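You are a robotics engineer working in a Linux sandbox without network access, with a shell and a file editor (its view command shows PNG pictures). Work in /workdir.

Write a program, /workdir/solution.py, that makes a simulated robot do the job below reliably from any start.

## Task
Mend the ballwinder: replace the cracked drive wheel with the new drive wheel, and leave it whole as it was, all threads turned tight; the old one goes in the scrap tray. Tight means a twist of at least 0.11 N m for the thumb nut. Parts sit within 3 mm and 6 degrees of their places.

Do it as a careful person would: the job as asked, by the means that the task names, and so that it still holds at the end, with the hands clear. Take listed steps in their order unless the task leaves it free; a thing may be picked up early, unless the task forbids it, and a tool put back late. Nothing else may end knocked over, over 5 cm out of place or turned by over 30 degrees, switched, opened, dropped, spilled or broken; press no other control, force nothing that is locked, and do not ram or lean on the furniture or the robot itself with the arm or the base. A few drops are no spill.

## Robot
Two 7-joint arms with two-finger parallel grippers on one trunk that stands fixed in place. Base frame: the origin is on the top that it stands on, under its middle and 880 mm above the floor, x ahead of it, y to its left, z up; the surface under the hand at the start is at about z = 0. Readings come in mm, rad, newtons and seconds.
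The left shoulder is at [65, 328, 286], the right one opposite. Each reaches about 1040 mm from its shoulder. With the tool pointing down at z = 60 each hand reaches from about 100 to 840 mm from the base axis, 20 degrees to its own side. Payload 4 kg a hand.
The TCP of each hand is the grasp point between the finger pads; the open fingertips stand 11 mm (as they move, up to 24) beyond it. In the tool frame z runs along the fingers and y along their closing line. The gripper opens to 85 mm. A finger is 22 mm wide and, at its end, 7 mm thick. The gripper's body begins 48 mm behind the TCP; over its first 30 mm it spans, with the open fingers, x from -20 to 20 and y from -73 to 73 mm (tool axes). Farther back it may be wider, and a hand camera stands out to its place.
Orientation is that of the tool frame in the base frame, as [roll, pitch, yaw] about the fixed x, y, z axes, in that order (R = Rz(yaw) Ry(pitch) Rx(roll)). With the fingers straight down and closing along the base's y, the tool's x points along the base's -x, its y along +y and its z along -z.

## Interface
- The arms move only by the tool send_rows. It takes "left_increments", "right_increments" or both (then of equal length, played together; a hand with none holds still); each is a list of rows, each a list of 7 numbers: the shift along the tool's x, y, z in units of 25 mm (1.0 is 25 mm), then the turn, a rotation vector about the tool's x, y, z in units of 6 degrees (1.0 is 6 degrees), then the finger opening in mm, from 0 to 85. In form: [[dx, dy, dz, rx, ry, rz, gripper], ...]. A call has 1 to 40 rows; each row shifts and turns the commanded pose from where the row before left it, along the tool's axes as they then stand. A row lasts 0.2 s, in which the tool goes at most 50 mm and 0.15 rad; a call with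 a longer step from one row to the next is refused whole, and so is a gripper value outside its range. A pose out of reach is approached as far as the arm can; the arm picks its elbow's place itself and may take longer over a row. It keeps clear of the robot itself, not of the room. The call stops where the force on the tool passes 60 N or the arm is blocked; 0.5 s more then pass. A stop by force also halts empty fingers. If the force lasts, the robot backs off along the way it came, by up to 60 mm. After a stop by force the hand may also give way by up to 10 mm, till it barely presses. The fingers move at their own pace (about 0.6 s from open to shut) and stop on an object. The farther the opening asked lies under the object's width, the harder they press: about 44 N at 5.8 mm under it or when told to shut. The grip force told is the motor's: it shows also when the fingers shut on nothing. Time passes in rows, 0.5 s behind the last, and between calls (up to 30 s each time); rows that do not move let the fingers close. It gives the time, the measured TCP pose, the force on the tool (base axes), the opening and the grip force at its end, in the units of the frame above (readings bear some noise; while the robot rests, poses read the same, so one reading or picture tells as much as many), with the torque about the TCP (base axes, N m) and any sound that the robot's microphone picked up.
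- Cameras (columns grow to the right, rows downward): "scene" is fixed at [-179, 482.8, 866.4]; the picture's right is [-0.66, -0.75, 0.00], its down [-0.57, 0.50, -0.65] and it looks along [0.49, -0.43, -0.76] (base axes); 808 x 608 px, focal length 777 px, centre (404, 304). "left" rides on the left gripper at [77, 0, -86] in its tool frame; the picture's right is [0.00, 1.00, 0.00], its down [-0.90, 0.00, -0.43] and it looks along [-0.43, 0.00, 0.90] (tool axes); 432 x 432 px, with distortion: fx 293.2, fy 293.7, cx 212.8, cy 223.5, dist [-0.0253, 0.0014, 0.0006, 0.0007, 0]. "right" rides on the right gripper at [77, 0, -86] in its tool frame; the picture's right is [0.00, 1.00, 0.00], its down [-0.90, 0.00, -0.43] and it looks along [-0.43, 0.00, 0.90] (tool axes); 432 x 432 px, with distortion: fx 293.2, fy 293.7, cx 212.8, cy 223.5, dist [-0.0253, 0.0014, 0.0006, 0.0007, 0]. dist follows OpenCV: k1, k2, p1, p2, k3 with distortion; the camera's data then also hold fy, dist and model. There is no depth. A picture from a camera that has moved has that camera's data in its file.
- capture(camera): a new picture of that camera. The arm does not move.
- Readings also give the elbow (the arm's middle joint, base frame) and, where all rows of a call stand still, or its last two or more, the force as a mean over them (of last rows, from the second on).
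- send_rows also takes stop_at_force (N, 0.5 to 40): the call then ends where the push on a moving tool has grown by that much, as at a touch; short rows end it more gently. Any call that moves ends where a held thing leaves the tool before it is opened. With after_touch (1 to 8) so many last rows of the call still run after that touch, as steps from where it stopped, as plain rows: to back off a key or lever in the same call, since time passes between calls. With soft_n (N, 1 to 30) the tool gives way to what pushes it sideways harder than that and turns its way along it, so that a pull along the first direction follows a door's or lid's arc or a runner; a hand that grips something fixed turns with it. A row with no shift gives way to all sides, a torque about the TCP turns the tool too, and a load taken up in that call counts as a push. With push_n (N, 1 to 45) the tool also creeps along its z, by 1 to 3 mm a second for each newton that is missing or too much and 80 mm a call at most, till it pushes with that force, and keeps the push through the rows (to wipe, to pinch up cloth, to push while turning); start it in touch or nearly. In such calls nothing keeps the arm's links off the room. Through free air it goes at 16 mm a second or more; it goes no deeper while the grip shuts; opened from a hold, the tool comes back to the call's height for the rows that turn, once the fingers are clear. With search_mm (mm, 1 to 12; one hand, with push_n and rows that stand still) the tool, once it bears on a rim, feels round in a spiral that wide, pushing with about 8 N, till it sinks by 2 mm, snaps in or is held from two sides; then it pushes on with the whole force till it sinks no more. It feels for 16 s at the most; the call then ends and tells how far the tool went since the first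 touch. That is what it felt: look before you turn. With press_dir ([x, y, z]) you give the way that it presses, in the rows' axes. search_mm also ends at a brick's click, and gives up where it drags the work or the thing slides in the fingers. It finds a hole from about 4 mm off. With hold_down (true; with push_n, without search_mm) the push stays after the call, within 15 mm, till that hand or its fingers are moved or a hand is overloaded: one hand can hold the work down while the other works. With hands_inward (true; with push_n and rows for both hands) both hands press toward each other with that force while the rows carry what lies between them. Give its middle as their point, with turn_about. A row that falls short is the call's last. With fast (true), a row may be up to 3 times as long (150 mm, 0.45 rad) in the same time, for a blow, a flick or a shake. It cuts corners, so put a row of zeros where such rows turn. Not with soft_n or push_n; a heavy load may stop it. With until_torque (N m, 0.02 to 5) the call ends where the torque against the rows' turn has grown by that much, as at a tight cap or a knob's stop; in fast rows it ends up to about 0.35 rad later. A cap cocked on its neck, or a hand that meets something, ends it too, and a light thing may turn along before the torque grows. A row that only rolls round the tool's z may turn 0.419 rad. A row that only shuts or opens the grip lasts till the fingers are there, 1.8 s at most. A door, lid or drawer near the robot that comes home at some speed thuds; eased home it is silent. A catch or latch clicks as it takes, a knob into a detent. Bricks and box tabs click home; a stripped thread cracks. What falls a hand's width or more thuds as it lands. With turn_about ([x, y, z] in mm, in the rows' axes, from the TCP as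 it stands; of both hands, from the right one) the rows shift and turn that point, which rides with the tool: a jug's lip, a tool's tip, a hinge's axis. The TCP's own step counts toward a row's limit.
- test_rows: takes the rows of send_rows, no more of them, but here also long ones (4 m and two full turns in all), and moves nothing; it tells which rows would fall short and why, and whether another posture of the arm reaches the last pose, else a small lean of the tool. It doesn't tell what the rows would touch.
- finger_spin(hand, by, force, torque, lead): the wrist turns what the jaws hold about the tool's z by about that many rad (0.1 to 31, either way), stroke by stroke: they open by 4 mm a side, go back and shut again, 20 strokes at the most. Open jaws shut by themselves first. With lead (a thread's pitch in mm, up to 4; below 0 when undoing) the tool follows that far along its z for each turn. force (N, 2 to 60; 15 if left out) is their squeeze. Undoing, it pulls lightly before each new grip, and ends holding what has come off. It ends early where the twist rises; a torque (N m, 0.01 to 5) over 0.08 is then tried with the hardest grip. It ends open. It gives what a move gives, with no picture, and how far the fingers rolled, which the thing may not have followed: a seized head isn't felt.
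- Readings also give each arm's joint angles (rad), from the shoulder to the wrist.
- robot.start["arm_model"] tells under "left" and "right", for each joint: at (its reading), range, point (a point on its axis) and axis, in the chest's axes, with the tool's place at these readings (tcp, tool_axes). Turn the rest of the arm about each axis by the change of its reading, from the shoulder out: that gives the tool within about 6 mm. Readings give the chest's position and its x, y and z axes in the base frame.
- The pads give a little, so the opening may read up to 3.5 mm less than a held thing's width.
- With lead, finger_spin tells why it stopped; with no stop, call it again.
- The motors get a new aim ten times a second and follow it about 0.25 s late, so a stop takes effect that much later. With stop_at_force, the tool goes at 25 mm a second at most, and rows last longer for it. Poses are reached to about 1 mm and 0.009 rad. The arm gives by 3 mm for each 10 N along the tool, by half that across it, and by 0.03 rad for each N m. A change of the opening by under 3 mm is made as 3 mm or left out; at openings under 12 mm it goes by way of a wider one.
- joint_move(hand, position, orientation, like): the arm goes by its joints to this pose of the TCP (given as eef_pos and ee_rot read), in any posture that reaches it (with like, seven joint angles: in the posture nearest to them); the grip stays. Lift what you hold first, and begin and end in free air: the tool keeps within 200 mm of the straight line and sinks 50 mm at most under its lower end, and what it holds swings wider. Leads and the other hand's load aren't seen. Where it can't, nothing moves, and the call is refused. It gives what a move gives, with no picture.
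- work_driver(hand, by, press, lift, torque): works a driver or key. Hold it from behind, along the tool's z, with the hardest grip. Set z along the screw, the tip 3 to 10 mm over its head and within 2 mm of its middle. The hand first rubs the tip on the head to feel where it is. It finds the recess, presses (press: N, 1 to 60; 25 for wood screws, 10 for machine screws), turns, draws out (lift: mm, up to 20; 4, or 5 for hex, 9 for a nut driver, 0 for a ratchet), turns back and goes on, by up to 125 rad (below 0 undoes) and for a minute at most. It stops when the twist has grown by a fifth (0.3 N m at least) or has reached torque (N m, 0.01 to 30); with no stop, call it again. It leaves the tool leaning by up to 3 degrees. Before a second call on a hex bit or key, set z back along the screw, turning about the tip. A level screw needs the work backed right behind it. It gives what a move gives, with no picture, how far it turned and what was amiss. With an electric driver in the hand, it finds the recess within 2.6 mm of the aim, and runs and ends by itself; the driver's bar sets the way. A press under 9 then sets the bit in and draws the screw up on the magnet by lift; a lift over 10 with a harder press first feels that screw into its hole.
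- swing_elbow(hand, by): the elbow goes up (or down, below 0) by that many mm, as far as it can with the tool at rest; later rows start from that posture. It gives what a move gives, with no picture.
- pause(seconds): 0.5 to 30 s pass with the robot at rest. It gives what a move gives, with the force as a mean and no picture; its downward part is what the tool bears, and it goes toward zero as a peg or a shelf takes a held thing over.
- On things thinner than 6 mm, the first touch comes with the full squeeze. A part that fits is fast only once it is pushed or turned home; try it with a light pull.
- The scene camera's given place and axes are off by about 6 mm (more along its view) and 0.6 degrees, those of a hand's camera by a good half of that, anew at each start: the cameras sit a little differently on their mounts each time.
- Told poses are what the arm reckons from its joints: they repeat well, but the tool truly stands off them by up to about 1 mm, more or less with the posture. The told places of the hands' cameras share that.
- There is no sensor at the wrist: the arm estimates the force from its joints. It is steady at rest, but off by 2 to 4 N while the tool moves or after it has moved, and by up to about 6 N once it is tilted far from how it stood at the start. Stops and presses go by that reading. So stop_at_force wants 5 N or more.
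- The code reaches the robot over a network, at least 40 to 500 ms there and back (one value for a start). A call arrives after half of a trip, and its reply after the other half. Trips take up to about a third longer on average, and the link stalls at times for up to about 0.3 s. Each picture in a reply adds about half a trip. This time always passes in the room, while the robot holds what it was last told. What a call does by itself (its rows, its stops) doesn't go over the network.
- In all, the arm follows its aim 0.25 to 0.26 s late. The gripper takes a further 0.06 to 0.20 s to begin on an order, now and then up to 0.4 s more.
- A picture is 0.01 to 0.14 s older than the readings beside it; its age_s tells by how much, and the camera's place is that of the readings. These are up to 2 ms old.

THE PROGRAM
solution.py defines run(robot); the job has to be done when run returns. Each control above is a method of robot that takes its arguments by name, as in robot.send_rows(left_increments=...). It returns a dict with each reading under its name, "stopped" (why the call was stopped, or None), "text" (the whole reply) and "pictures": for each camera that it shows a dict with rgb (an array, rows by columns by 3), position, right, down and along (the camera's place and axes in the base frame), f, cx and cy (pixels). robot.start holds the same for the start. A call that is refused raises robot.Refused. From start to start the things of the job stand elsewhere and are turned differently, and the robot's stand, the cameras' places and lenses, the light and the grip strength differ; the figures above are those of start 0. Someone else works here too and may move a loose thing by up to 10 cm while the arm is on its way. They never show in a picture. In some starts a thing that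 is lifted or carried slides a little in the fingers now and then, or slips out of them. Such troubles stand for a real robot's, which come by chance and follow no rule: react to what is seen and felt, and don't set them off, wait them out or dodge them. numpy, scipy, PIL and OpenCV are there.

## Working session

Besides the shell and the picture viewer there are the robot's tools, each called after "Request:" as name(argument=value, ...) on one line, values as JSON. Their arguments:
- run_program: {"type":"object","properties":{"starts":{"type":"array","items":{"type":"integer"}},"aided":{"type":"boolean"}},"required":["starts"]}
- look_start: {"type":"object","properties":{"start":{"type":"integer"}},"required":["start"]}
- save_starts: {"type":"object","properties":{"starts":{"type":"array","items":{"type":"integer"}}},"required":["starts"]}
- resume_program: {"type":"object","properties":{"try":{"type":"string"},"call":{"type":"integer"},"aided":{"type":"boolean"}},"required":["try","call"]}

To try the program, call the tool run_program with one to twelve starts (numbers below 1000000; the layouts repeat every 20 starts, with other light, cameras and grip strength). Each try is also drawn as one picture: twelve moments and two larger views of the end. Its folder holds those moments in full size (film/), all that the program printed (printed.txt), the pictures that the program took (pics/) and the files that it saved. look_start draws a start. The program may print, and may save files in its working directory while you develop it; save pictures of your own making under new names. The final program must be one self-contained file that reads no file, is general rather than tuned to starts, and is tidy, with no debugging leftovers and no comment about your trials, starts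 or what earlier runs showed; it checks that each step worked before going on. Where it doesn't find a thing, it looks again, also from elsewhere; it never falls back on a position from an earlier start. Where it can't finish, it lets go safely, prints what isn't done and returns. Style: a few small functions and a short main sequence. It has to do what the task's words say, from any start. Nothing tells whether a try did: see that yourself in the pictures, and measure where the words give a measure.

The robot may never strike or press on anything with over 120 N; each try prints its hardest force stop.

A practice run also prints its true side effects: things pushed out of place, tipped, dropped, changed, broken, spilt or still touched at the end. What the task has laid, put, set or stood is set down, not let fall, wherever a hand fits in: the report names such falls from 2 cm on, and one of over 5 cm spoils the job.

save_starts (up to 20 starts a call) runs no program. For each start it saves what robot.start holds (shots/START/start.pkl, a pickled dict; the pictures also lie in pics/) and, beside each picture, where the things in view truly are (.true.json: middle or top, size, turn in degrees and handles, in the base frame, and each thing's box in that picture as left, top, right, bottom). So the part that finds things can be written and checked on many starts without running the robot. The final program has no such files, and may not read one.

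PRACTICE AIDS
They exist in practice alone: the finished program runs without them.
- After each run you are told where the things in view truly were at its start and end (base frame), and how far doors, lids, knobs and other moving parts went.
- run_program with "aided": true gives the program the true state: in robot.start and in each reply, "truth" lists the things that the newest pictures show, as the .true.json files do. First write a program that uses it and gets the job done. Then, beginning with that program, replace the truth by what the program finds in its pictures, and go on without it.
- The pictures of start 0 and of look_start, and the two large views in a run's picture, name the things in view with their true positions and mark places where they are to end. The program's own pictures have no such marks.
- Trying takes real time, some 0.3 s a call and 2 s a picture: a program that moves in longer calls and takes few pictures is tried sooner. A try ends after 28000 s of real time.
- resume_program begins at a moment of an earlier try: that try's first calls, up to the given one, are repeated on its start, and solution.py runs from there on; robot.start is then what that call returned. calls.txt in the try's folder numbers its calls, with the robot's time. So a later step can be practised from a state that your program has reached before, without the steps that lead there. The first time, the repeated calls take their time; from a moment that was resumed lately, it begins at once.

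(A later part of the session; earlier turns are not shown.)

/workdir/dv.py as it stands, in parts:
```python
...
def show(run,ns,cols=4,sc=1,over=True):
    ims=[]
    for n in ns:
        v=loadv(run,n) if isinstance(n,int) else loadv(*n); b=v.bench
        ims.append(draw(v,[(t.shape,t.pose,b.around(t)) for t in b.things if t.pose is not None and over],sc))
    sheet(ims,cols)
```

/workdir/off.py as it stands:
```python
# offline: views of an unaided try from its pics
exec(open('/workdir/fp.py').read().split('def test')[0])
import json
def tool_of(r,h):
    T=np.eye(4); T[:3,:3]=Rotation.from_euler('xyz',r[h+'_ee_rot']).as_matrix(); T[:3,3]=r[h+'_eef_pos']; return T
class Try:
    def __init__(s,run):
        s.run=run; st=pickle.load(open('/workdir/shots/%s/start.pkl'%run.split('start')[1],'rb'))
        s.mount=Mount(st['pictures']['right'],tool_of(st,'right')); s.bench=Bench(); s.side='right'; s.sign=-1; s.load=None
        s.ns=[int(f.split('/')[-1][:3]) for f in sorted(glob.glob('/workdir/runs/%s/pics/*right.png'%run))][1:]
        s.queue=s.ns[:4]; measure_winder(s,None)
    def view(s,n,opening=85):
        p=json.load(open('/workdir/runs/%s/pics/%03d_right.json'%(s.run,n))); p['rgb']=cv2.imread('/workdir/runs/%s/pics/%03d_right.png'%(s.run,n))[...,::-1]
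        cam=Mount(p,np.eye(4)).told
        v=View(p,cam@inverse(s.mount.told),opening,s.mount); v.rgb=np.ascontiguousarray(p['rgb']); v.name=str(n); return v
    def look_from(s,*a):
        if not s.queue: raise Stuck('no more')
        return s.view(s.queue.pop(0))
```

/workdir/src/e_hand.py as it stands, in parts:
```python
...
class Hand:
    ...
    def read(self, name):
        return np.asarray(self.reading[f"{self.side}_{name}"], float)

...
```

Request:
run_program(starts=[120,121,122,123], aided=true)

```text
start 120: the program ran to its end; ended at 1358 s after 313 calls; force stops 0; side effects: none; picture: runs/035_start120/film.png
truly, at the start (base frame, mm): drive wheel middle [307.0, 340.0, 25.0], turned -8.0 degrees; winder bridge middle [254.0, 118.0, 69.0], turned -90.0 degrees; winder crank middle [246.0, 64.0, 99.0], turned -120.0 degrees; winder cone middle [254.0, 157.0, 119.0], turned -90.0 degrees; thumb nut middle [254.0, 80.0, 99.0], turned -90.0 degrees; cracked drive wheel middle [254.0, 80.0, 51.0], turned -90.0 degrees; scrap tray top [360.0, -205.0, 16.0], turned -90.0 degrees; leaflet middle [580.0, -28.0, 133.0], turned -90.0 degrees; paste dauber middle [500.0, 370.0, 30.0], turned 90.0 degrees; paste pot middle [510.0, 450.0, 15.0], turned -90.0 degrees; ballwinder base middle [254.0, 115.0, 71.0], turned -90.0 degrees; winder repair board middle [320.0, 115.0, 6.0], turned -90.0 degrees; scrap tray middle [360.0, -205.0, 25.0], turned -90.0 degrees; pattern weight middle [620.0, 520.0, 23.0], turned 90.0 degrees; card embosser crank middle [790.0, 338.0, 115.0], turned to 0.0 degrees (shut 0.0, open 360.0); pattern weight middle [620.0, 600.0, 23.0], turned 90.0 degrees
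truly, at the end (base frame, mm): drive wheel middle [307.0, 340.0, 25.0], turned -8.0 degrees; winder bridge middle [254.0, 118.0, 69.0], turned -90.0 degrees; winder crank middle [397.0, 223.0, 21.0], turned -84.0 degrees; winder cone middle [254.0, 157.0, 119.0], turned -90.0 degrees; thumb nut middle [399.0, -3.0, 24.0], turned 56.0 degrees; cracked drive wheel middle [254.0, 80.0, 51.0], turned -90.0 degrees; leaflet middle [626.0, -36.0, 133.0], turned -89.0 degrees; card embosser pressure lever middle [827.0, 82.0, 116.0], turned to -40.0 degrees (shut -40.0, open 10.0); card embosser roller yoke middle [790.0, 200.0, 91.0], slid to 0.0 (shut 0.0, open 4.0); card embosser roller middle [790.0, 200.0, 66.0], turned to 0.0 degrees (shut 0.0, open 360.0); card embosser lower roller middle [790.0, 200.0, 30.0], turned to 0.0 degrees (shut 0.0, open 360.0); winder repair board middle [320.0, 115.0, 6.0], turned -90.0 degrees; paste dauber middle [500.0, 370.0, 30.0], turned 90.0 degrees; paste pot middle [510.0, 450.0, 15.0], turned -90.0 degrees; scrap tray middle [360.0, -205.0, 25.0], turned -90.0 degrees; ballwinder base middle [254.0, 115.0, 71.0], turned -90.0 degrees
truly, parts that move: card embosser crank turns from 0 (shut) to 360 (open) degrees: 0 at the start, 0 to 0 on the way, 0 at the end; card embosser pressure lever turns from -40 (shut) to 10 (open) degrees: -40 at the start, -40 to -40 on the way, -40 at the end; card embosser roller turns from 0 (shut) to 360 (open) degrees: 0 at the start, 0 to 0 on the way, 0 at the end; card embosser roller yoke slides from 0 (shut) to 4 (open) mm: 0 at the start, 0 to 0 on the way, 0 at the end; card embosser lower roller turns from 0 (shut) to 360 (open) degrees: 0 at the start, 0 to 0 on the way, 0 at the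 end; button press lever turns from -55 (shut) to -5 (open) degrees: -55 at the start, -55 to -55 on the way, -55 at the end; button press ram slides from 0 (shut) to 44 (open) mm: -0 at the start, -0 to -0 on the way, -0 at the end
Once more: the crank slipped out of the fingers.
Once more: the crank was not where it had been.
Once more: the crank had toppled.
Once more: the crank is not between the fingers.
Once more: the crank was not where it had been.
Once more: the crank was not where it had been.
Stopped: the crank is nowhere to be seen. Not done: take_off (crank), take_off (cone), take_off (bridge), scrap (cracked wheel), mount (new wheel), mount (bridge), mount (cone), mount (crank), fit_nut (thumb nut).

start 121: the program ran to its end; ended at 1352 s after 586 calls; force stops 0; side effects: none; picture: runs/035_start121/film.png
truly, at the start (base frame, mm): drive wheel middle [266.0, 378.0, 25.0], turned 161.0 degrees; winder bridge middle [204.0, 168.0, 69.0], turned -90.0 degrees; winder crank middle [196.0, 114.0, 99.0], turned -120.0 degrees; winder cone middle [204.0, 207.0, 119.0], turned -90.0 degrees; thumb nut middle [204.0, 130.0, 99.0], turned -90.0 degrees; cracked drive wheel middle [204.0, 130.0, 51.0], turned -90.0 degrees; scrap tray top [310.0, -155.0, 16.0], turned -90.0 degrees; leaflet middle [536.0, 30.0, 133.0], turned -88.0 degrees; winder repair board middle [270.0, 165.0, 6.0], turned -90.0 degrees; ballwinder base middle [204.0, 165.0, 71.0], turned -90.0 degrees; paste pot middle [460.0, 500.0, 15.0], turned -90.0 degrees; scrap tray middle [310.0, -155.0, 25.0], turned -90.0 degrees; paste dauber middle [450.0, 420.0, 30.0], turned 90.0 degrees; pattern weight middle [570.0, 570.0, 23.0], turned 90.0 degrees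; pattern weight middle [570.0, 650.0, 23.0], turned 90.0 degrees; pattern weight middle [570.0, 730.0, 23.0], turned 90.0 degrees
truly, at the end (base frame, mm): drive wheel middle [204.0, 130.0, 51.0], turned 92.0 degrees; winder bridge middle [204.0, 168.0, 69.0], turned -90.0 degrees; winder crank middle [196.0, 114.0, 99.0], turned -118.0 degrees; winder cone middle [204.0, 206.0, 119.0], turned -17.0 degrees; thumb nut middle [204.0, 130.0, 99.0], turned 75.0 degrees; cracked drive wheel middle [310.0, -155.0, 29.0], turned -128.0 degrees; scrap tray top [310.0, -155.0, 16.0], turned -90.0 degrees; ballwinder base middle [204.0, 165.0, 71.0], turned -90.0 degrees; winder repair board middle [270.0, 165.0, 6.0], turned -90.0 degrees; paste pot middle [460.0, 500.0, 15.0], turned -90.0 degrees; scrap tray middle [310.0, -155.0, 25.0], turned -90.0 degrees; leaflet middle [536.0, 30.0, 133.0], turned -88.0 degrees; pattern weight middle [570.0, 650.0, 23.0], turned 90.0 degrees
truly, parts that move: card embosser roller turns from 0 (shut) to 360 (open) degrees: 0 at the start, 0 to 0 on the way, 0 at the end; card embosser lower roller turns from 0 (shut) to 360 (open) degrees: 0 at the start, 0 to 0 on the way, 0 at the end; card embosser crank turns from 0 (shut) to 360 (open) degrees: 0 at the start, 0 to 0 on the way, 0 at the end; card embosser pressure lever turns from -40 (shut) to 10 (open) degrees: -40 at the start, -40 to -40 on the way, -40 at the end
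Once more: the cone slipped out of the fingers.
Once more: the cone had toppled.
Once more: the cone had toppled.
Once more: the crank slipped out of the fingers.
Once more: the crank had toppled.
Once more: the crank had toppled.

start 122: the program ran to its end; ended at 1684 s after 771 calls; force stops 0; side effects: none; picture: runs/035_start122/film.png
truly, at the start (base frame, mm): drive wheel middle [348.0, 255.0, 25.0], turned -34.0 degrees; winder bridge middle [254.0, -32.0, 69.0], turned -90.0 degrees; winder crank middle [246.0, -86.0, 99.0], turned -120.0 degrees; winder cone middle [254.0, 7.0, 119.0], turned -90.0 degrees; thumb nut middle [254.0, -70.0, 99.0], turned -90.0 degrees; cracked drive wheel middle [254.0, -70.0, 51.0], turned -90.0 degrees; scrap tray top [360.0, -355.0, 16.0], turned -90.0 degrees; paste dauber middle [500.0, 220.0, 30.0], turned 90.0 degrees; paste pot middle [510.0, 300.0, 15.0], turned -90.0 degrees; leaflet middle [580.0, -178.0, 133.0], turned -90.0 degrees; winder repair board middle [320.0, -35.0, 6.0], turned -90.0 degrees; scrap tray middle [360.0, -355.0, 25.0], turned -90.0 degrees; ballwinder base middle [254.0, -35.0, 71.0], turned -90.0 degrees; card embosser crank middle [790.0, 188.0, 115.0], turned to 0.0 degrees (shut 0.0, open 360.0); pattern weight middle [620.0, 370.0, 23.0], turned 90.0 degrees; card embosser roller yoke middle [790.0, 50.0, 91.0], slid to 0.0 (shut 0.0, open 4.0)
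truly, at the end (base frame, mm): drive wheel middle [254.0, -70.0, 51.0], turned -83.0 degrees; winder bridge middle [254.0, -32.0, 69.0], turned -90.0 degrees; winder crank middle [245.0, -86.0, 99.0], turned -120.0 degrees; winder cone middle [254.0, 6.0, 119.0], turned -83.0 degrees; thumb nut middle [254.0, -70.0, 99.0], turned 117.0 degrees; cracked drive wheel middle [362.0, -355.0, 29.0], turned -145.0 degrees; scrap tray top [360.0, -355.0, 16.0], turned -90.0 degrees; ballwinder base middle [254.0, -35.0, 71.0], turned -90.0 degrees; winder repair board middle [320.0, -35.0, 6.0], turned -90.0 degrees; paste pot middle [510.0, 300.0, 15.0], turned -90.0 degrees; leaflet middle [580.0, -178.0, 133.0], turned -90.0 degrees; scrap tray middle [360.0, -355.0, 25.0], turned -90.0 degrees; paste dauber middle [500.0, 220.0, 30.0], turned 90.0 degrees; pattern weight middle [620.0, 370.0, 23.0], turned 90.0 degrees
truly, parts that move: card embosser crank turns from 0 (shut) to 360 (open) degrees: 0 at the start, 0 to 0 on the way, 0 at the end; card embosser roller yoke slides from 0 (shut) to 4 (open) mm: 0 at the start, 0 to 0 on the way, 0 at the end; card embosser roller turns from 0 (shut) to 360 (open) degrees: 0 at the start, 0 to 0 on the way, 0 at the end; card embosser lower roller turns from 0 (shut) to 360 (open) degrees: 0 at the start, 0 to 0 on the way, 0 at the end; gummed tape dispenser lever turns from 0 (shut) to 65 (open) degrees: -0 at the start, -0 to -0 on the way, -0 at the end
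Once more: the thumb nut slipped out of the fingers.
Once more: the thumb nut did not come to stand where it should.
Once more: the thumb nut is not between the fingers.
Once more: the thumb nut is not between the fingers.
Once more: the thumb nut is not between the fingers.
Once more: the thumb nut is not between the fingers.
Once more: the thumb nut had toppled.
Once more: the thumb nut had toppled.
Once more: the thumb nut had toppled.
Once more: the thumb nut was not where it had been.
Once more: the thumb nut had toppled.
Once more: the cone slipped out of the fingers.
Once more: the cone slipped out of the fingers.
Once more: the crank does not go down onto its seat.

start 123: the program ran to its end; ended at 923 s after 540 calls; force stops 0; side effects: none; picture: runs/035_start123/film.png
truly, at the start (base frame, mm): drive wheel middle [275.0, 257.0, 25.0], turned -153.0 degrees; winder bridge middle [254.0, 18.0, 69.0], turned -90.0 degrees; winder crank middle [246.0, -36.0, 99.0], turned -120.0 degrees; winder cone middle [254.0, 57.0, 119.0], turned -90.0 degrees; thumb nut middle [254.0, -20.0, 99.0], turned -90.0 degrees; cracked drive wheel middle [254.0, -20.0, 51.0], turned -90.0 degrees; scrap tray top [360.0, -305.0, 16.0], turned -90.0 degrees; leaflet middle [580.0, -128.0, 133.0], turned -90.0 degrees; paste dauber middle [500.0, 270.0, 30.0], turned 90.0 degrees; paste pot middle [510.0, 350.0, 15.0], turned -90.0 degrees; scrap tray middle [360.0, -305.0, 25.0], turned -90.0 degrees; winder repair board middle [320.0, 15.0, 6.0], turned -90.0 degrees; ballwinder base middle [254.0, 15.0, 71.0], turned -90.0 degrees; pattern weight middle [620.0, 420.0, 23.0], turned 90.0 degrees; yellow t-shirt middle [589.0, -437.0, 38.0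], its own corners (two of the hem, then the upper outer ends) [[508.0, -446.0, 6.0], [573.0, -432.0, 6.0], [638.0, -536.0, 6.0], [532.0, -370.0, 6.0]], the middle of its top edge [669.0, -459.0, 6.0], 19% lying open; card embosser crank middle [790.0, 238.0, 115.0], turned to 0.0 degrees (shut 0.0, open 360.0)
truly, at the end (base frame, mm): drive wheel middle [254.0, -20.0, 51.0], turned 164.0 degrees; winder bridge middle [254.0, 19.0, 69.0], turned -90.0 degrees; winder crank middle [245.0, -36.0, 99.0], turned -120.0 degrees; winder cone middle [254.0, 57.0, 119.0], turned -90.0 degrees; thumb nut middle [254.0, -20.0, 99.0], turned 49.0 degrees; cracked drive wheel middle [360.0, -306.0, 29.0], turned -120.0 degrees; scrap tray top [360.0, -305.0, 16.0], turned -90.0 degrees; ballwinder base middle [254.0, 15.0, 71.0], turned -90.0 degrees; winder repair board middle [320.0, 15.0, 6.0], turned -90.0 degrees; paste pot middle [510.0, 350.0, 15.0], turned -90.0 degrees; paste dauber middle [500.0, 270.0, 30.0], turned 90.0 degrees; ink pad middle [299.0, 660.0, 8.0], turned -90.0 degrees; scrap tray middle [360.0, -305.0, 25.0], turned -90.0 degrees; leaflet middle [580.0, -128.0, 133.0], turned -90.0 degrees; repair ticket middle [430.0, 660.0, 1.0], turned -90.0 degrees; pattern weight middle [620.0, 420.0, 23.0], turned 90.0 degrees
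truly, parts that move: card embosser crank turns from 0 (shut) to 360 (open) degrees: 0 at the start, 0 to 0 on the way, 0 at the end; card embosser roller turns from 0 (shut) to 360 (open) degrees: 0 at the start, 0 to 0 on the way, 0 at the end; card embosser lower roller turns from 0 (shut) to 360 (open) degrees: 0 at the start, 0 to 0 on the way, 0 at the end; card embosser roller yoke slides from 0 (shut) to 4 (open) mm: 0 at the start, 0 to 0 on the way, 0 at the end
Once more: the bridge slipped out of the fingers.
Once more: the cracked wheel slipped out of the fingers.
Once more: the new wheel slipped out of the fingers.
Once more: the bridge slipped out of the fingers.
```

```bash
cd /workdir && cat runs/035_start120/log.txt | cut -c1-220 | head -80
```

```text
   39 v004 calibrate [ 1.2 -3.2  5.7  0.2  3.3 -1. ] err[ 0.1 -0.2  0.5] yaw+0.3
   39 v004 measure_winder err[0.1 1.2 0. ] yaw+0.6 TILT3
  168 v006 take_hold thumb nut err[ 0.5  0.5 -0.4] w 28.1 33.8
      v007 likeness 0.77 thumb nut err[ 0.9  0.8 -0.7]
  173 v007 follow_slide
  179 v008 glimpse thumb nut 1.00 err[ 0.7  0.1 -0.5]
  181 v009 glimpse crank 0.79 err[0.3 0.9 0. ] yaw+3.0 TILT5
  188 v010 glimpse crank 0.74 err[0.2 1.3 0. ] yaw+1.7 TILT5
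  189 v011 take_hold crank err[0.6 1.1 0. ] yaw+1.7 TILT4 w 20.9 33.6
   >> DROP ('crank', 0) [253.5  79.4 123.1]
   >> Once more: the crank slipped out of the fingers.
   !! crank believed [253.5  79.4 123.1] tool [242.6  59.1 149. ] w 0.0 true ([225.0, -57.0, 21.0], 87.0, 139, [-16.0, 59.0])
  197 v012 empty_hand
  208 v015 measure_again >> base err[ 0.1 -0.2  0.5] yaw+0.3 crank err[ 20.6 121.6 127.1] yaw-25.3 TILT139
  404     send ['right hand out of reach, approached as far as the arm can: row 11 (row 11: the arm would meet the other arm; short by 5.0 mm and 0.035 rad)'] None None
  404 v028 find_part >> found crank [232.5   5.6   6.3] tilt 17 err[ 6.1 39.8  4.9] yaw-9.0 TILT139
  409 v029 glimpse crank 0.23 err[ 6.1 39.8  4.9] yaw-9.0 TILT139
   >> Once more: the crank was not where it had been.
   !! crank believed [232.5   5.6   6.3] tool [229.6 -43.5 110.9] w 30.7 true ([225.0, -57.0, 21.0], 87.0, 139, [-16.0, 59.0])
  412 v030 empty_hand
  423 v033 measure_again >> base err[ 0.1 -0.2  0.5] yaw+0.3 crank err[ 6.1 39.8  4.9] yaw-9.0 TILT139
  586 v045 find_part >> found crank [218.3 -66.4  66.8] tilt 98 err[-3.9 13.9 26.9] yaw+81.6 TILT139
  590 v046 glimpse crank 0.53 err[-5.1 13.8 26.9] yaw+75.4 TILT139
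  594 v047 glimpse crank 0.46 err[-5.8 14.9 26.9] yaw+75.2 TILT139
  595 v048 take_hold crank err[-5.8 14.9 25.9] yaw+77.2 TILT139 w 15.6 33.6
   >> let go crank tilt 98 [ 1.3  1.   0.7  1.1 -0.6  1.2 -2. ] [170.   19.  494.1]
  612     send ['right hand out of reach, approached as far as the arm can: row 4 (row 4: joint 6 at its end (1 is at the shoulder); short by 9.0 mm and 0.0 rad)'] None None
   >> Once more: the crank had toppled.
   !! crank believed [407.5 232.5  66.9] tool [279.5  -0.6 339.6] w 30.5 true ([397.0, 223.0, 21.0], -84.0, 139, [-16.0, 59.0])
  626 v049 empty_hand
  636 v052 measure_again >> base err[ 0.1 -0.2  0.5] yaw+0.3 crank err[  8.4 -13.9  27. ] yaw+74.8 TILT139
  759 v061 find_part >> found crank [469.1 139.4  10.2] tilt 86 err[ 97.  -66.7  -9.4] yaw-5.9 TILT139
  764 v062 glimpse crank 0.42 err[100.  -66.1  -9.4] yaw-4.5 TILT139
  770 v063 glimpse crank 0.35 err[100.  -66.1  -9.4] yaw-4.5 TILT139
   >> Once more: the crank is not between the fingers.
   !! crank believed [472.5 139.4  10.2] tool [476.1 156.1  27.4] w 71.5 true ([397.0, 223.0, 21.0], -84.0, 139, [-16.0, 59.0])
  774 v064 empty_hand
  783 v067 measure_again >> base err[ 0.1 -0.2  0.5] yaw+0.3 crank err[100.  -66.1  -9.4] yaw-4.5 TILT139
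  948 v079 find_part >> found crank [471.8 140.2   1.8] tilt 71 err[ 98.  -65.7 -10.6] yaw-4.7 TILT139
  954 v080 glimpse crank 0.29 err[ 98.  -65.7 -10.6] yaw-4.7 TILT139
   >> Once more: the crank was not where it had been.
   !! crank believed [471.8 140.2   1.8] tool [469.3 156.1  80.7] w 71.3 true ([397.0, 223.0, 21.0], -84.0, 139, [-16.0, 59.0])
  956 v081 empty_hand
  969 v084 measure_again >> base err[ 0.1 -0.2  0.5] yaw+0.3 crank err[ 98.  -65.7 -10.6] yaw-4.7 TILT139
 1128 v095 find_part >> found crank [504.5  26.4  53.3] tilt 92 err[ 104.7 -221.    14.7] yaw-14.8 TILT139
 1133 v096 glimpse thumb nut 1.00 err[ 1.1 -0.7 -0.5]
 1137 v097 glimpse crank 0.15 err[ 104.7 -221.    14.7] yaw-14.8 TILT139
   >> Once more: the crank was not where it had been.
   !! crank believed [504.5  26.4  53.3] tool [499.   21.1 124.3] w 19.7 true ([397.0, 223.0, 21.0], -84.0, 139, [-16.0, 59.0])
 1140 v098 empty_hand
 1152 v101 measure_again >> base err[ 0.1 -0.2  0.5] yaw+0.3 crank err[ 104.7 -221.    14.7] yaw-14.8 TILT139
   >> Stopped: the crank is nowhere to be seen. Not done: take_off (crank), take_off (cone), take_off (bridge), scrap (cracked wheel), mount (new wheel), mount (bridge), mount (cone), mount (crank), fit_nut (thumb nut).
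END drive wheel [307.0, 340.0, 25.0] -8.0 0 [12.0, 38.0]
END winder bridge [254.0, 118.0, 69.0] -90.0 0 [64.0, 74.0]
END winder crank [397.0, 223.0, 21.0] -84.0 139 [-16.0, 59.0]
END winder cone [254.0, 157.0, 119.0] -90.0 0 [74.0, 164.0]
END thumb nut [399.0, -3.0, 24.0] 56.0 0 [12.0, 35.0]
END cracked drive wheel [254.0, 80.0, 51.0] -90.0 0 [38.0, 64.0]
END scrap tray [360.0, -205.0, 25.0] -90.0 0 [12.0, 38.0]
END ballwinder base [254.0, 115.0, 71.0] -90.0 0 [12.0, 131.0]
```

```bash
cd /workdir && grep -E ">>|!!|send|SLID" runs/035_start122/log.txt | cut -c1-200 | head -80; cat mont.py
```

```text
   >> DROP ('thumb nut', 0) [287.6 -80.1 150.3]
   >> Once more: the thumb nut slipped out of the fingers.
   !! thumb nut believed [287.9 -79.7 150.3] tool [287.8 -79.9 185.1] w 0.0 true ([291.0, -64.0, 62.0], 91.0, 180, [50.0, 73.0])
  168 v010 measure_again >> base err[ 0.6 -0.2  0.5] yaw-0.2 crank err[0.4 1.  0. ] yaw+0.3 TILT3
  209 v013 find_part >> found thumb nut [292.7 -63.7  34.5] tilt 0 err[  1.7   0.3 -16. ] TILT180
  221     send ['heard: pop'] None None
  225     send ['heard: snap'] None [291.3 -64.2 104.3]
   >> Once more: the thumb nut did not come to stand where it should.
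   !! thumb nut believed [ 398.4 -153.8    0.3] tool [ 397.  -161.9   40.4] w 27.7 true ([398.0, -153.0, 26.0], 1.0, 177, [14.0, 38.0])
   >> let go thumb nut tilt 0 [-0.1  0.7 -0.4  2.2 -0.5  0.2  1.6] [ 311. -364.  622.]
  255 v022 measure_again >> base err[ 0.6 -0.2  0.5] yaw-0.2 crank err[ 0.2  2.6 -1. ] yaw+1.2 TILT6
  297 v025 find_part >> found thumb nut [ 399.4 -151.2   38.5] tilt 174 err[0.3 0.7 3.1] TILT180
   >> Once more: the thumb nut is not between the fingers.
   !! thumb nut believed [ 399.2 -159.2   38.5] tool [ 398.6 -163.5   42.2] w 42.6 true ([399.0, -153.0, 24.0], 1.0, 180, [12.0, 35.0])
  330 v031 measure_again >> base err[ 0.6 -0.2  0.5] yaw-0.2 crank err[ 0.4  2.6 -1. ] yaw+1.8 TILT6
  372 v034 find_part >> found thumb nut [ 399.5 -150.2   38.1] tilt 172 err[0.3 1.1 2.7] TILT180
   >> Once more: the thumb nut is not between the fingers.
   !! thumb nut believed [ 398.9 -158.7   38.1] tool [ 398.  -164.1   41.1] w 42.2 true ([399.0, -153.0, 24.0], 1.0, 180, [12.0, 35.0])
  404 v040 measure_again >> base err[ 0.6 -0.2  0.5] yaw-0.2 crank err[ 0.2  2.6 -1. ] yaw+1.3 TILT6
  446 v043 find_part >> found thumb nut [ 399.7 -150.2   38.8] tilt 172 err[0.5 1.2 3.5] TILT180
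   >> Once more: the thumb nut is not between the fingers.
   !! thumb nut believed [ 398.7 -159.4   38.8] tool [ 399.4 -164.2   42.2] w 41.4 true ([399.0, -153.0, 24.0], 1.0, 180, [12.0, 35.0])
  480 v049 measure_again >> base err[ 0.6 -0.2  0.5] yaw-0.2 crank err[ 0.3  2.6 -1. ] yaw+1.6 TILT6
  522 v052 find_part >> found thumb nut [ 399.4 -151.3   38.9] tilt 176 err[0.4 1.  3.4] TILT180
   >> Once more: the thumb nut is not between the fingers.
   !! thumb nut believed [ 400.  -159.7   38.9] tool [ 399.9 -163.5   43. ] w 42.6 true ([399.0, -153.0, 24.0], 1.0, 180, [12.0, 35.0])
  553 v058 measure_again >> base err[ 0.6 -0.2  0.5] yaw-0.2 crank err[ 0.3  2.6 -1. ] yaw+1.5 TILT6
  595 v061 find_part >> found thumb nut [ 398.2 -151.8   37.2] tilt 175 err[-0.6  0.3  1.7] TILT180
   >> let go thumb nut tilt 100 [-0.1  1.  -0.8  2.2  0.2 -0.3  0.9] [ 400. -356.  533.]
   >> Once more: the thumb nut had toppled.
   !! thumb nut believed [401.3  51.9  34.2] tool [279.7   0.  339.9] w 42.6 true ([400.0, 55.0, 24.0], 173.0, 64, [4.0, 43.0])
  641 v068 measure_again >> base err[ 0.6 -0.2  0.5] yaw-0.2 crank err[ 0.2  2.6 -1. ] yaw+0.3 TILT6
  684 v071 find_part >> found thumb nut [398.8  43.8  18.4] tilt 63 err[ 0.9 -1.2 -0.4] TILT64
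   >> let go thumb nut tilt 63 [ 1.2  0.8  0.6  1.6 -0.5  0.9 -1.8] [175.1 -49.1 577.1]
   >> Once more: the thumb nut had toppled.
   !! thumb nut believed [397.6  65.6  18.6] tool [279.6   0.5 339.5] w 42.6 true ([397.0, 55.0, 24.0], 14.0, 64, [4.0, 43.0])
  734 v078 measure_again >> base err[ 0.6 -0.2  0.5] yaw-0.2 crank err[ 0.2  2.6 -1. ] yaw+0.3 TILT6
  775 v081 find_part >> found thumb nut [396.5  67.2  20.9] tilt 68 err[1.4 1.7 1.2] TILT64
   >> let go thumb nut tilt 3 [ 0.1  0.8 -0.7  2.1  0.  -0.1  0.9] [ 368.1 -318.2  573. ]
   >> Once more: the thumb nut had toppled.
   !! thumb nut believed [401.4  60.6  14.6] tool [279.5   0.2 340.1] w 42.6 true ([401.0, 63.0, 24.0], 178.0, 0, [12.0, 35.0])
  823 v088 measure_again >> base err[ 0.6 -0.2  0.5] yaw-0.2 crank err[ 0.3  2.6 -1. ] yaw+0.6 TILT6
  865 v091 find_part >> found thumb nut [401.9  62.9  12. ] tilt 0 err[ 0.9 -0.1 -0.5]
   >> Once more: the thumb nut was not where it had been.
   !! thumb nut believed [401.9  62.9  12. ] tool [402.2  62.8 100.8] w 41.4 true ([330.0, 126.0, 25.0], 172.0, 31, [6.0, 45.0])
  884 v096 measure_again >> base err[ 0.6 -0.2  0.5] yaw-0.2 crank err[ 0.4  2.6 -1. ] yaw+0.8 TILT6
  925 v099 find_part >> found thumb nut [334.7 124.4  16.9] tilt 61 err[ 1.5 -0.8 -1.5] TILT63
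   >> let go thumb nut tilt 2 [ 0.2  0.7 -0.6  2.   0.2  0.1  0.6] [ 336.  -280.1  600. ]
   >> Once more: the thumb nut had toppled.
   !! thumb nut believed [400.   59.3  10.8] tool [280.   -0.  339.7] w 42.6 true ([401.0, 59.0, 24.0], 105.0, 0, [12.0, 35.0])
  966 v106 measure_again >> base err[ 0.6 -0.2  0.5] yaw-0.2 crank err[ 0.5  2.5 -1. ] yaw+1.2 TILT6
 1008 v109 find_part >> found thumb nut [401.5  58.6  12. ] tilt 0 err[ 0.5 -0.4 -0.5]
 1060     send ['heard: pop'] None [255.1   5.6 109.6]
 1083 v128 follow_slide SLID bridge err[ 1.1 -2.6  1.9] yaw-0.3 tilt 0
   >> DROP ('cone', 1) [312.4   6.  150.3]
 1207     send ['heard: thud'] None [312.5   5.7 150.2]
   >> Once more: the cone slipped out of the fingers.
   !! cone believed [312.5   5.7 150.2] tool [312.3   5.  214.8] w 0.0 true ([312.0, 7.0, 77.0], -74.0, 0, [32.0, 122.0])
 1220 v156 measure_again >> base err[ 0.6 -0.2  0.5] yaw-0.2 crank err[ 0.6 -0.8  0. ] yaw+0.2
 1257 v159 find_part >> found cone [312.6   6.   32.4] tilt 0 err[ 0.6 -1.   0.4]
 1270     send ['stopped in row 12 (right hand): the held thing left the tool; the commanded pose is now the measured one'] stopped in row 12 (right hand): the held thing left the tool [313.5   6.4  8
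   >> Once more: the cone slipped out of the fingers.
   !! cone believed [313.5   6.4  86.7] tool [313.2   6.6 152.1] w 0.0 true ([312.0, 5.0, 77.0], -76.0, 0, [32.0, 122.0])
 1283 v166 measure_again >> base err[ 0.6 -0.2  0.5] yaw-0.2 crank err[ 0.6 -0.8  0. ] yaw+0.2
 1320 v169 find_part >> found cone [312.6   5.2  32.5] tilt 0 err[0.6 0.2 0.5]
 1338 v173 follow_slide SLID cone err[-0.  -0.5 -0.7] tilt 0
 1366     send ['heard: snap'] None [254.4   6.4  74.2]
 1382 v183 follow_slide SLID crank err[-1.5 -2.9  0.8] yaw+0.0 TILT4 tilt 0
 1390     send [] stopped in row 5 (right hand): it sank and bears again, or is held from two sides [250.  -73.3  84.7]
   >> Once more: the crank does not go down onto its seat.
   !! crank believed [250.  -73.3  84.7] tool [237.9 -93.8 110. ] w 20.1 true ([241.0, -88.0, 108.0], -120.0, 15, [77.0, 140.0])
 1394 v185 follow_slide SLID crank err[ 1.4 -0.5 -0.6] yaw-0.2 TILT14 tilt 13
 1414 v189 measure_again >> base err[ 0.6 -0.2  0.5] yaw-0.2 crank err[ 1.2 -0.4  0. ] yaw-0.0
 1455 v192 find_part >> found crank [398.9 -69.5  12. ] tilt 0 err[ 0.8 -0.3  0. ] yaw-0.2
 1661     send [] stopped in row 4 (right hand): the torque grew by the amount asked None
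 1667     send [] stopped in row 2 (right hand): the torque grew by the amount asked None
 1671     send [] stopped in row 3 (right hand): the torque grew by the amount asked None
   >> The new wheel is in, the winder is whole and the cracked wheel lies in the scrap tray.
import sys,glob,cv2,numpy as np
run,a,b,out=sys.argv[1],int(sys.argv[2]),int(sys.argv[3]),sys.argv[4]
cols=int(sys.argv[5]) if len(sys.argv)>5 else 4
fs=[f for f in sorted(glob.glob('runs/%s/pics/*.png'%run)) if a<=int(f.split('/')[-1][:3])<=b and 'scene' not in f]
ims=[]
for f in fs:
    im=cv2.imread(f); cv2.putText(im,f.split('/')[-1][:-4],(4,18),0,0.6,(0,255,255),2); ims.append(im)
while len(ims)%cols: ims.append(0*ims[0])
cv2.imwrite(out,np.vstack([np.hstack(ims[i:i+cols]) for i in range(0,len(ims),cols)]))
```

```bash
cd /workdir && ls runs/035_start120/pics | head -40 | tr '\n' ' '; python3 mont.py 035_start120 30 48 m120.png 4; cat o4.py; cat dv.py | head -60
```

```text
000_left.json 000_left.png 000_right.json 000_right.png 000_scene.json 000_scene.png 010_right.json 010_right.png 013_right.json 013_right.png 015_right.json 015_right.png 018_right.json 018_right.png 020_right.json 020_right.png 076_right.json 076_right.png 079_right.json 079_right.png 085_right.json 085_right.png 087_right.json 087_right.png 094_right.json 094_right.png 096_right.json 096_right.png 100_right.json 100_right.png 105_right.json 105_right.png 107_right.json 107_right.png 110_right.json 110_right.png 112_right.json 112_right.png 115_right.json 115_right.png exec(open('off.py').read())
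class H(Hand):
    def __init__(s,b,side): s.bench=b; s.side=side; s.sign=1 if side=='left' else -1; s.shoulder=np.array([60,330*s.sign]); s.blocked=[]; s.load=None
# normal berths
for xy in ((254,30),(254,-70),(204,130),(254,80),(204,-70)):
    b=Bench(); b.base.pose=b.board=upright(*xy,BOARD,90); b.crank.seat=upright(z=62,yaw=150)
    for t in (b.old_wheel,b.bridge,b.cone,b.crank,b.nut): t.pose=b.seat_of(t)
    h=H(b,'right'); o=[]
    for t in (b.nut,b.crank,b.cone,b.bridge):
        g,h.span,_=best_grip(h,t,b.board@t.berth); h.load,h.hold=t,inverse(g)@t.pose; t0=time.time()
        t.pose=free_place(h); o.append('%s %s %s %.2fs'%(t.name,np.round(apply(inverse(t.pose),apply(t.pose@inverse(h.hold),(0,0,FINGERTIP)))),(inverse(b.board)@t.pose)[:2,3],time.time()-t0))
    for t in (b.bridge,b.cone,b.crank,b.nut):
        g,_,_=best_grip(h,t,b.seat_of(t)); o.append('%s %.0f'%(np.round(apply(inverse(t.pose),apply(g,(0,0,FINGERTIP)))),lean_of(g))); t.pose=b.seat_of(t)
    print(xy,*o,sep=' | ')
def grips(h,t):
    b=h.bench
    for k in range(3):
        g,wd,op=best_grip(h,t,t.pose); P=apply(g,hand_points(op))[None]
        print('    ',apply(inverse(t.pose),apply(g,(0,0,FINGERTIP))),wd,op,b.overlap(P,0,t),'yaw %.0f lean %.0f'%(wrapped(yaw_of(g)+180),lean_of(g)),'ov',b.overlap(P,4,t),b.trespass(P)); h.blocked.append(g)
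r=Try('030_start317'); b=r.bench; b.new_wheel.pose=b.old_wheel.pose; b.old_wheel.pose=None
for t in (b.nut,b.crank,b.cone): t.pose=b.board@t.berth
b.cone.pose=upright(360,-20,100); r.queue=[333,336,338]; b.cone.pose=find_part(r,b.cone); print(apply(b.cone.pose,CEN['cone']),tilt_of(b.cone.pose),[t.name for t in b.neighbours(b.cone)])
for t in b.neighbours(b.cone): print(t.name,fit_pose([r.view(333)],t.shape,t.pose,b.around(t))[1])
r.queue=[353,355,358]*5; b.crank.pose=find_part(r,b.crank); print(apply(b.crank.pose,CEN['crank']),yaw_of(b.crank.pose),tilt_of(b.crank.pose),len(r.queue))
grips(H(b,'right'),b.cone); grips(H(b,'right'),b.crank)
ims=[draw(r.view(n,44),[(t.shape,t.pose,b.around(t)) for t in (b.cone,b.crank,b.nut)],4,crop=(205,220,90)) for n in (379,398)]
sheet(ims,2)
r=Try('030_start316'); b=r.bench
for t in (b.nut,b.crank,b.cone): t.pose=b.board@t.berth
b.bridge.pose=upright(315,90,120,90); r.queue=[144,147,149,151,154,156,158,161,163,166,168,170]
b.bridge.pose=find_part(r,b.bridge); print(b.bridge.pose[:3,3],yaw_of(b.bridge.pose),r.queue); grips(H(b,'right'),b.bridge)
import pickle,glob,sys,time
for f in ('a_head','b_shapes','c_vision','d_find'): exec(open(f'/workdir/src/{f}.py').read())
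np.set_printoptions(precision=2, suppress=True, linewidth=170)
def load(f,mount=None):
    d=pickle.load(open('/workdir/runs/'+f+'.pkl','rb')); h=list(d['pictures'])[0]
    T=np.eye(4); T[:3,:3]=Rotation.from_euler('xyz',d[h+'_ee_rot']).as_matrix(); T[:3,3]=d[h+'_eef_pos']
    M=Mount(d['pictures'][h],T)
    if 'told' in d: M.told=d['told']
    else: M.told=pose((77,0,-86))@pose(turn=(0,-25.5,0))@upright(yaw=90)
    if mount is not None: M.correction=mount
    v=View(d['pictures'][h],T,d[h+'_gripper_width'],M); v.camera=lambda: v.tool@M.pose()
    v.rgb=np.asarray(d['pictures'][h]['rgb']); v.truth={t['name']:t for t in d.get('truth',[]) if 'centre' in t}; v.name=f
    return v
def draw(v,things,sc=2,crop=None,fingers=False,all_=False,bg=None):
    im=cv2.cvtColor(v.rgb,cv2.COLOR_RGB2BGR) if bg is None else bg
    im=cv2.resize(im,None,fx=sc,fy=sc,interpolation=cv2.INTER_CUBIC)
    P=lambda p:(int(round((p[0]+.5)*sc-.5)),int(round((p[1]+.5)*sc-.5)))
    for shape,where,others in things:
        l=outline(v,shape,where,others)
        if not len(l.points): continue
        px=v.project(apply(where,l.points)); f,w=edges_near(v,l,where,2.5)
        for p,q,ww in zip(px,f,w):
            cv2.circle(im,P(p),1,(0,255,0) if ww>0 and np.linalg.norm(p-q)<1.5 else (255,0,255),-1)
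    if fingers:
        for s in finger_solids(v.opening):
            q=v.project(apply(v.tool,s)); o=hull_of(q)[0]
            cv2.polylines(im,[np.array([P(p) for p in q[o]])],True,(0,255,255),1)
    if crop is not None:
        x,y,r=crop; im=cv2.getRectSubPix(im,(2*r*sc,2*r*sc),(x*sc,y*sc))
    cv2.putText(im,v.name,(4,14),0,0.45,(0,255,255),1)
    return im
def sheet(ims,cols,out='my/m1.png'):
    ims=list(ims)
    while len(ims)%cols: ims.append(np.zeros_like(ims[0]))
    cv2.imwrite(out,np.vstack([np.hstack(ims[i:i+cols]) for i in range(0,len(ims),cols)]))
def loadv(run,n):
    d=pickle.load(open('/workdir/runs/%s/v%03d.pkl'%(run,n),'rb'))
    v=load('%s/v%03d'%(run,n),d['mount']); v.poses=d['poses']; v.load=d['load']; v.d=d
    v.bench=Bench()
    for t in v.bench.things: t.pose=d['poses'][t.name]
    return v
def show(run,ns,cols=4,sc=1,over=True):
    ims=[]
    for n in ns:
        v=loadv(run,n) if isinstance(n,int) else loadv(*n); b=v.bench
        ims.append(draw(v,[(t.shape,t.pose,b.around(t)) for t in b.things if t.pose is not None and over],sc))
    sheet(ims,cols)Traceback (most recent call last):
  File "/workdir/mont.py", line 9, in <module>
    cv2.imwrite(out,np.vstack([np.hstack(ims[i:i+cols]) for i in range(0,len(ims),cols)]))
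                    ~~~~~~~~~^^^^^^^^^^^^^^^^^^^^^^^^^^^^^^^^^^^^^^^^^^^^^^^^^^^^^^^^^^^^
    return _nx.concatenate(arrs, 0, dtype=dtype, casting=casting)
           ~~~~~~~~~~~~~~~^^^^^^^^^^^^^^^^^^^^^^^^^^^^^^^^^^^^^^^
ValueError: need at least one array to concatenate
```

```bash
cd /workdir && cat off.py | head -40; cat > t7.py <<'E'
exec(open('dv.py').read())
show('035_start120',[16,17,18,29,46,47,53,54],4,1,False)
E
python3 t7.py
```

```text
# offline: views of an unaided try from its pics
exec(open('/workdir/fp.py').read().split('def test')[0])
import json
def tool_of(r,h):
    T=np.eye(4); T[:3,:3]=Rotation.from_euler('xyz',r[h+'_ee_rot']).as_matrix(); T[:3,3]=r[h+'_eef_pos']; return T
class Try:
    def __init__(s,run):
        s.run=run; st=pickle.load(open('/workdir/shots/%s/start.pkl'%run.split('start')[1],'rb'))
        s.mount=Mount(st['pictures']['right'],tool_of(st,'right')); s.bench=Bench(); s.side='right'; s.sign=-1; s.load=None
        s.ns=[int(f.split('/')[-1][:3]) for f in sorted(glob.glob('/workdir/runs/%s/pics/*right.png'%run))][1:]
        s.queue=s.ns[:4]; measure_winder(s,None)
    def view(s,n,opening=85):
        p=json.load(open('/workdir/runs/%s/pics/%03d_right.json'%(s.run,n))); p['rgb']=cv2.imread('/workdir/runs/%s/pics/%03d_right.png'%(s.run,n))[...,::-1]
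        cam=Mount(p,np.eye(4)).told
        v=View(p,cam@inverse(s.mount.told),opening,s.mount); v.rgb=np.ascontiguousarray(p['rgb']); v.name=str(n); return v
    def look_from(s,*a):
        if not s.queue: raise Stuck('no more')
        return s.view(s.queue.pop(0))
```

View /workdir/my/m1.png

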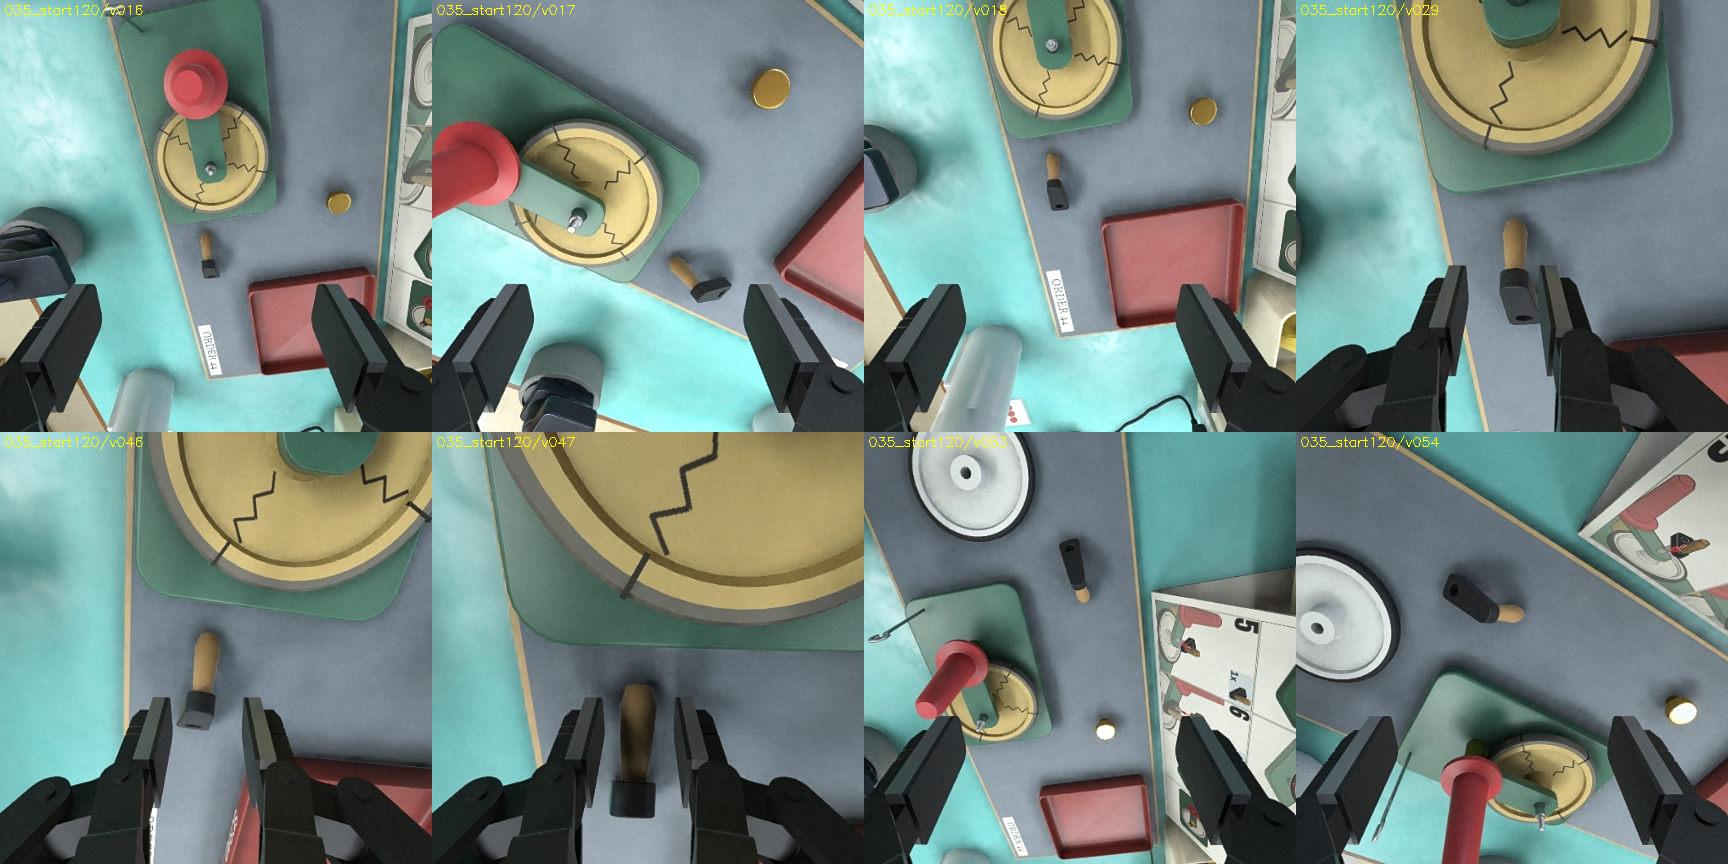

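```bash
cd /workdir && cat sub.py; cat fp.py | head -40; grep -n "falls" src/*.py
```

```text
def sub(p, pairs):
    s=open(p).read()
    for a,b in pairs:
        assert s.count(a)==1, (p,a,s.count(a))
        s=s.replace(a,b)
    open(p,'w').write(s)
# offline: sightings on recorded lookout views, then a free fit over several views
import sys
exec(open('dv.py').read()); exec(open('src/e_hand.py').read()); exec(open('src/f_job.py').read())
TN = {"base": "ballwinder base", "scrap tray": "scrap tray", "cracked wheel": "cracked drive wheel", "new wheel": "drive wheel",
      "bridge": "winder bridge", "cone": "winder cone", "crank": "winder crank", "thumb nut": "thumb nut"}
CEN = {"base": (35, 0, 59.5), "scrap tray": (0, 0, 13), "cracked wheel": (0, 0, 13), "new wheel": (0, 0, 13), "bridge": (0, 0, 5),
       "cone": (0, 0, 45), "crank": (16.8, 0, 25), "thumb nut": (0, 0, 11.5)}
def test(run,ns,name,near=None):
    vs=[loadv(run,n) for n in ns]; b=vs[0].bench; t=[t for t in b.things if t.name==name][0]
    tr=vs[0].truth[TN[name]]; t0=time.time()
    place=upright(*(near if near is not None else vs[0].tool[:2,3]),BOARD,90)
    fits=likeliest(b,t,sightings(b,t,vs[0],place)); t1=time.time()
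    f1=fits
    for k in range(2,len(vs)+1): fits=likeliest(b,t,[fit_pose(vs[:k],t.shape,w,b.around(t),FREE) for w,_ in fits])
    if fits: fits[0]=fit_pose(vs,t.shape,fits[0][0],b.around(t),FREE)
    d=lambda f:'%.2f %s t%.0f'%(f[1],np.round(apply(f[0],CEN[name])-tr['centre']).astype(int),tilt_of(f[0]))
    good=lambda f: np.linalg.norm(apply(f[0],CEN[name])-tr['centre'])<4 and abs(tilt_of(f[0])-tr['tilt'])<15
    print(run,name,'true tilt',tr['tilt'],'n',len(fits),'%.0f+%.0fs'%(t1-t0,time.time()-t1),'| first',d(f1[0]) if f1 else None,'| best',d(fits[0]) if fits else None,'| rival',next((d(f) for f in fits if not good(f)),None),flush=True)
    return [draw(v,[(t.shape,fits[0][0],b.around(t))],1) for v in vs] if fits else []
if __name__=='__main__':
    ims=test('023_start120',(14,15,17),'crank')+test('023_start121',(14,15,17),'crank')+test('023_start123',(24,25,27),'bridge')
    for n in ('thumb nut','crank','cone','cracked wheel'): test('023_start123',(24,25,28),n)
    for n in ('thumb nut','cone','bridge','cracked wheel'): test('023_start120',(14,17,18),n)
    for n in ('thumb nut','crank','cone','bridge','cracked wheel'): test('022_start125',(3,2,4),n) if 0 else None
src/b_shapes.py:37:                 spares=(), falls=(), necks=()):
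src/b_shapes.py:44:        self.falls = falls    # the turns by which it can topple
src/b_shapes.py:104:            falls=[(0, 101, 0)], necks=[((0, 0, 42), -8, 0, 30), ((0, 0, 70), -8, 0, 27), ((0, 0, 6), 19, 90, 7)])
src/b_shapes.py:110:            spares=[((37.2, 0, 32), 16)], falls=[(90, 0, 0), (-90, 0, 0), (0, 90, 0)],
src/b_shapes.py:116:            falls=[(0, 63, 0), (0, 90, 0), (0, 180, 0)],
src/f_job.py:44:    for fall in ((0, 0, 0), *thing.falls):
```

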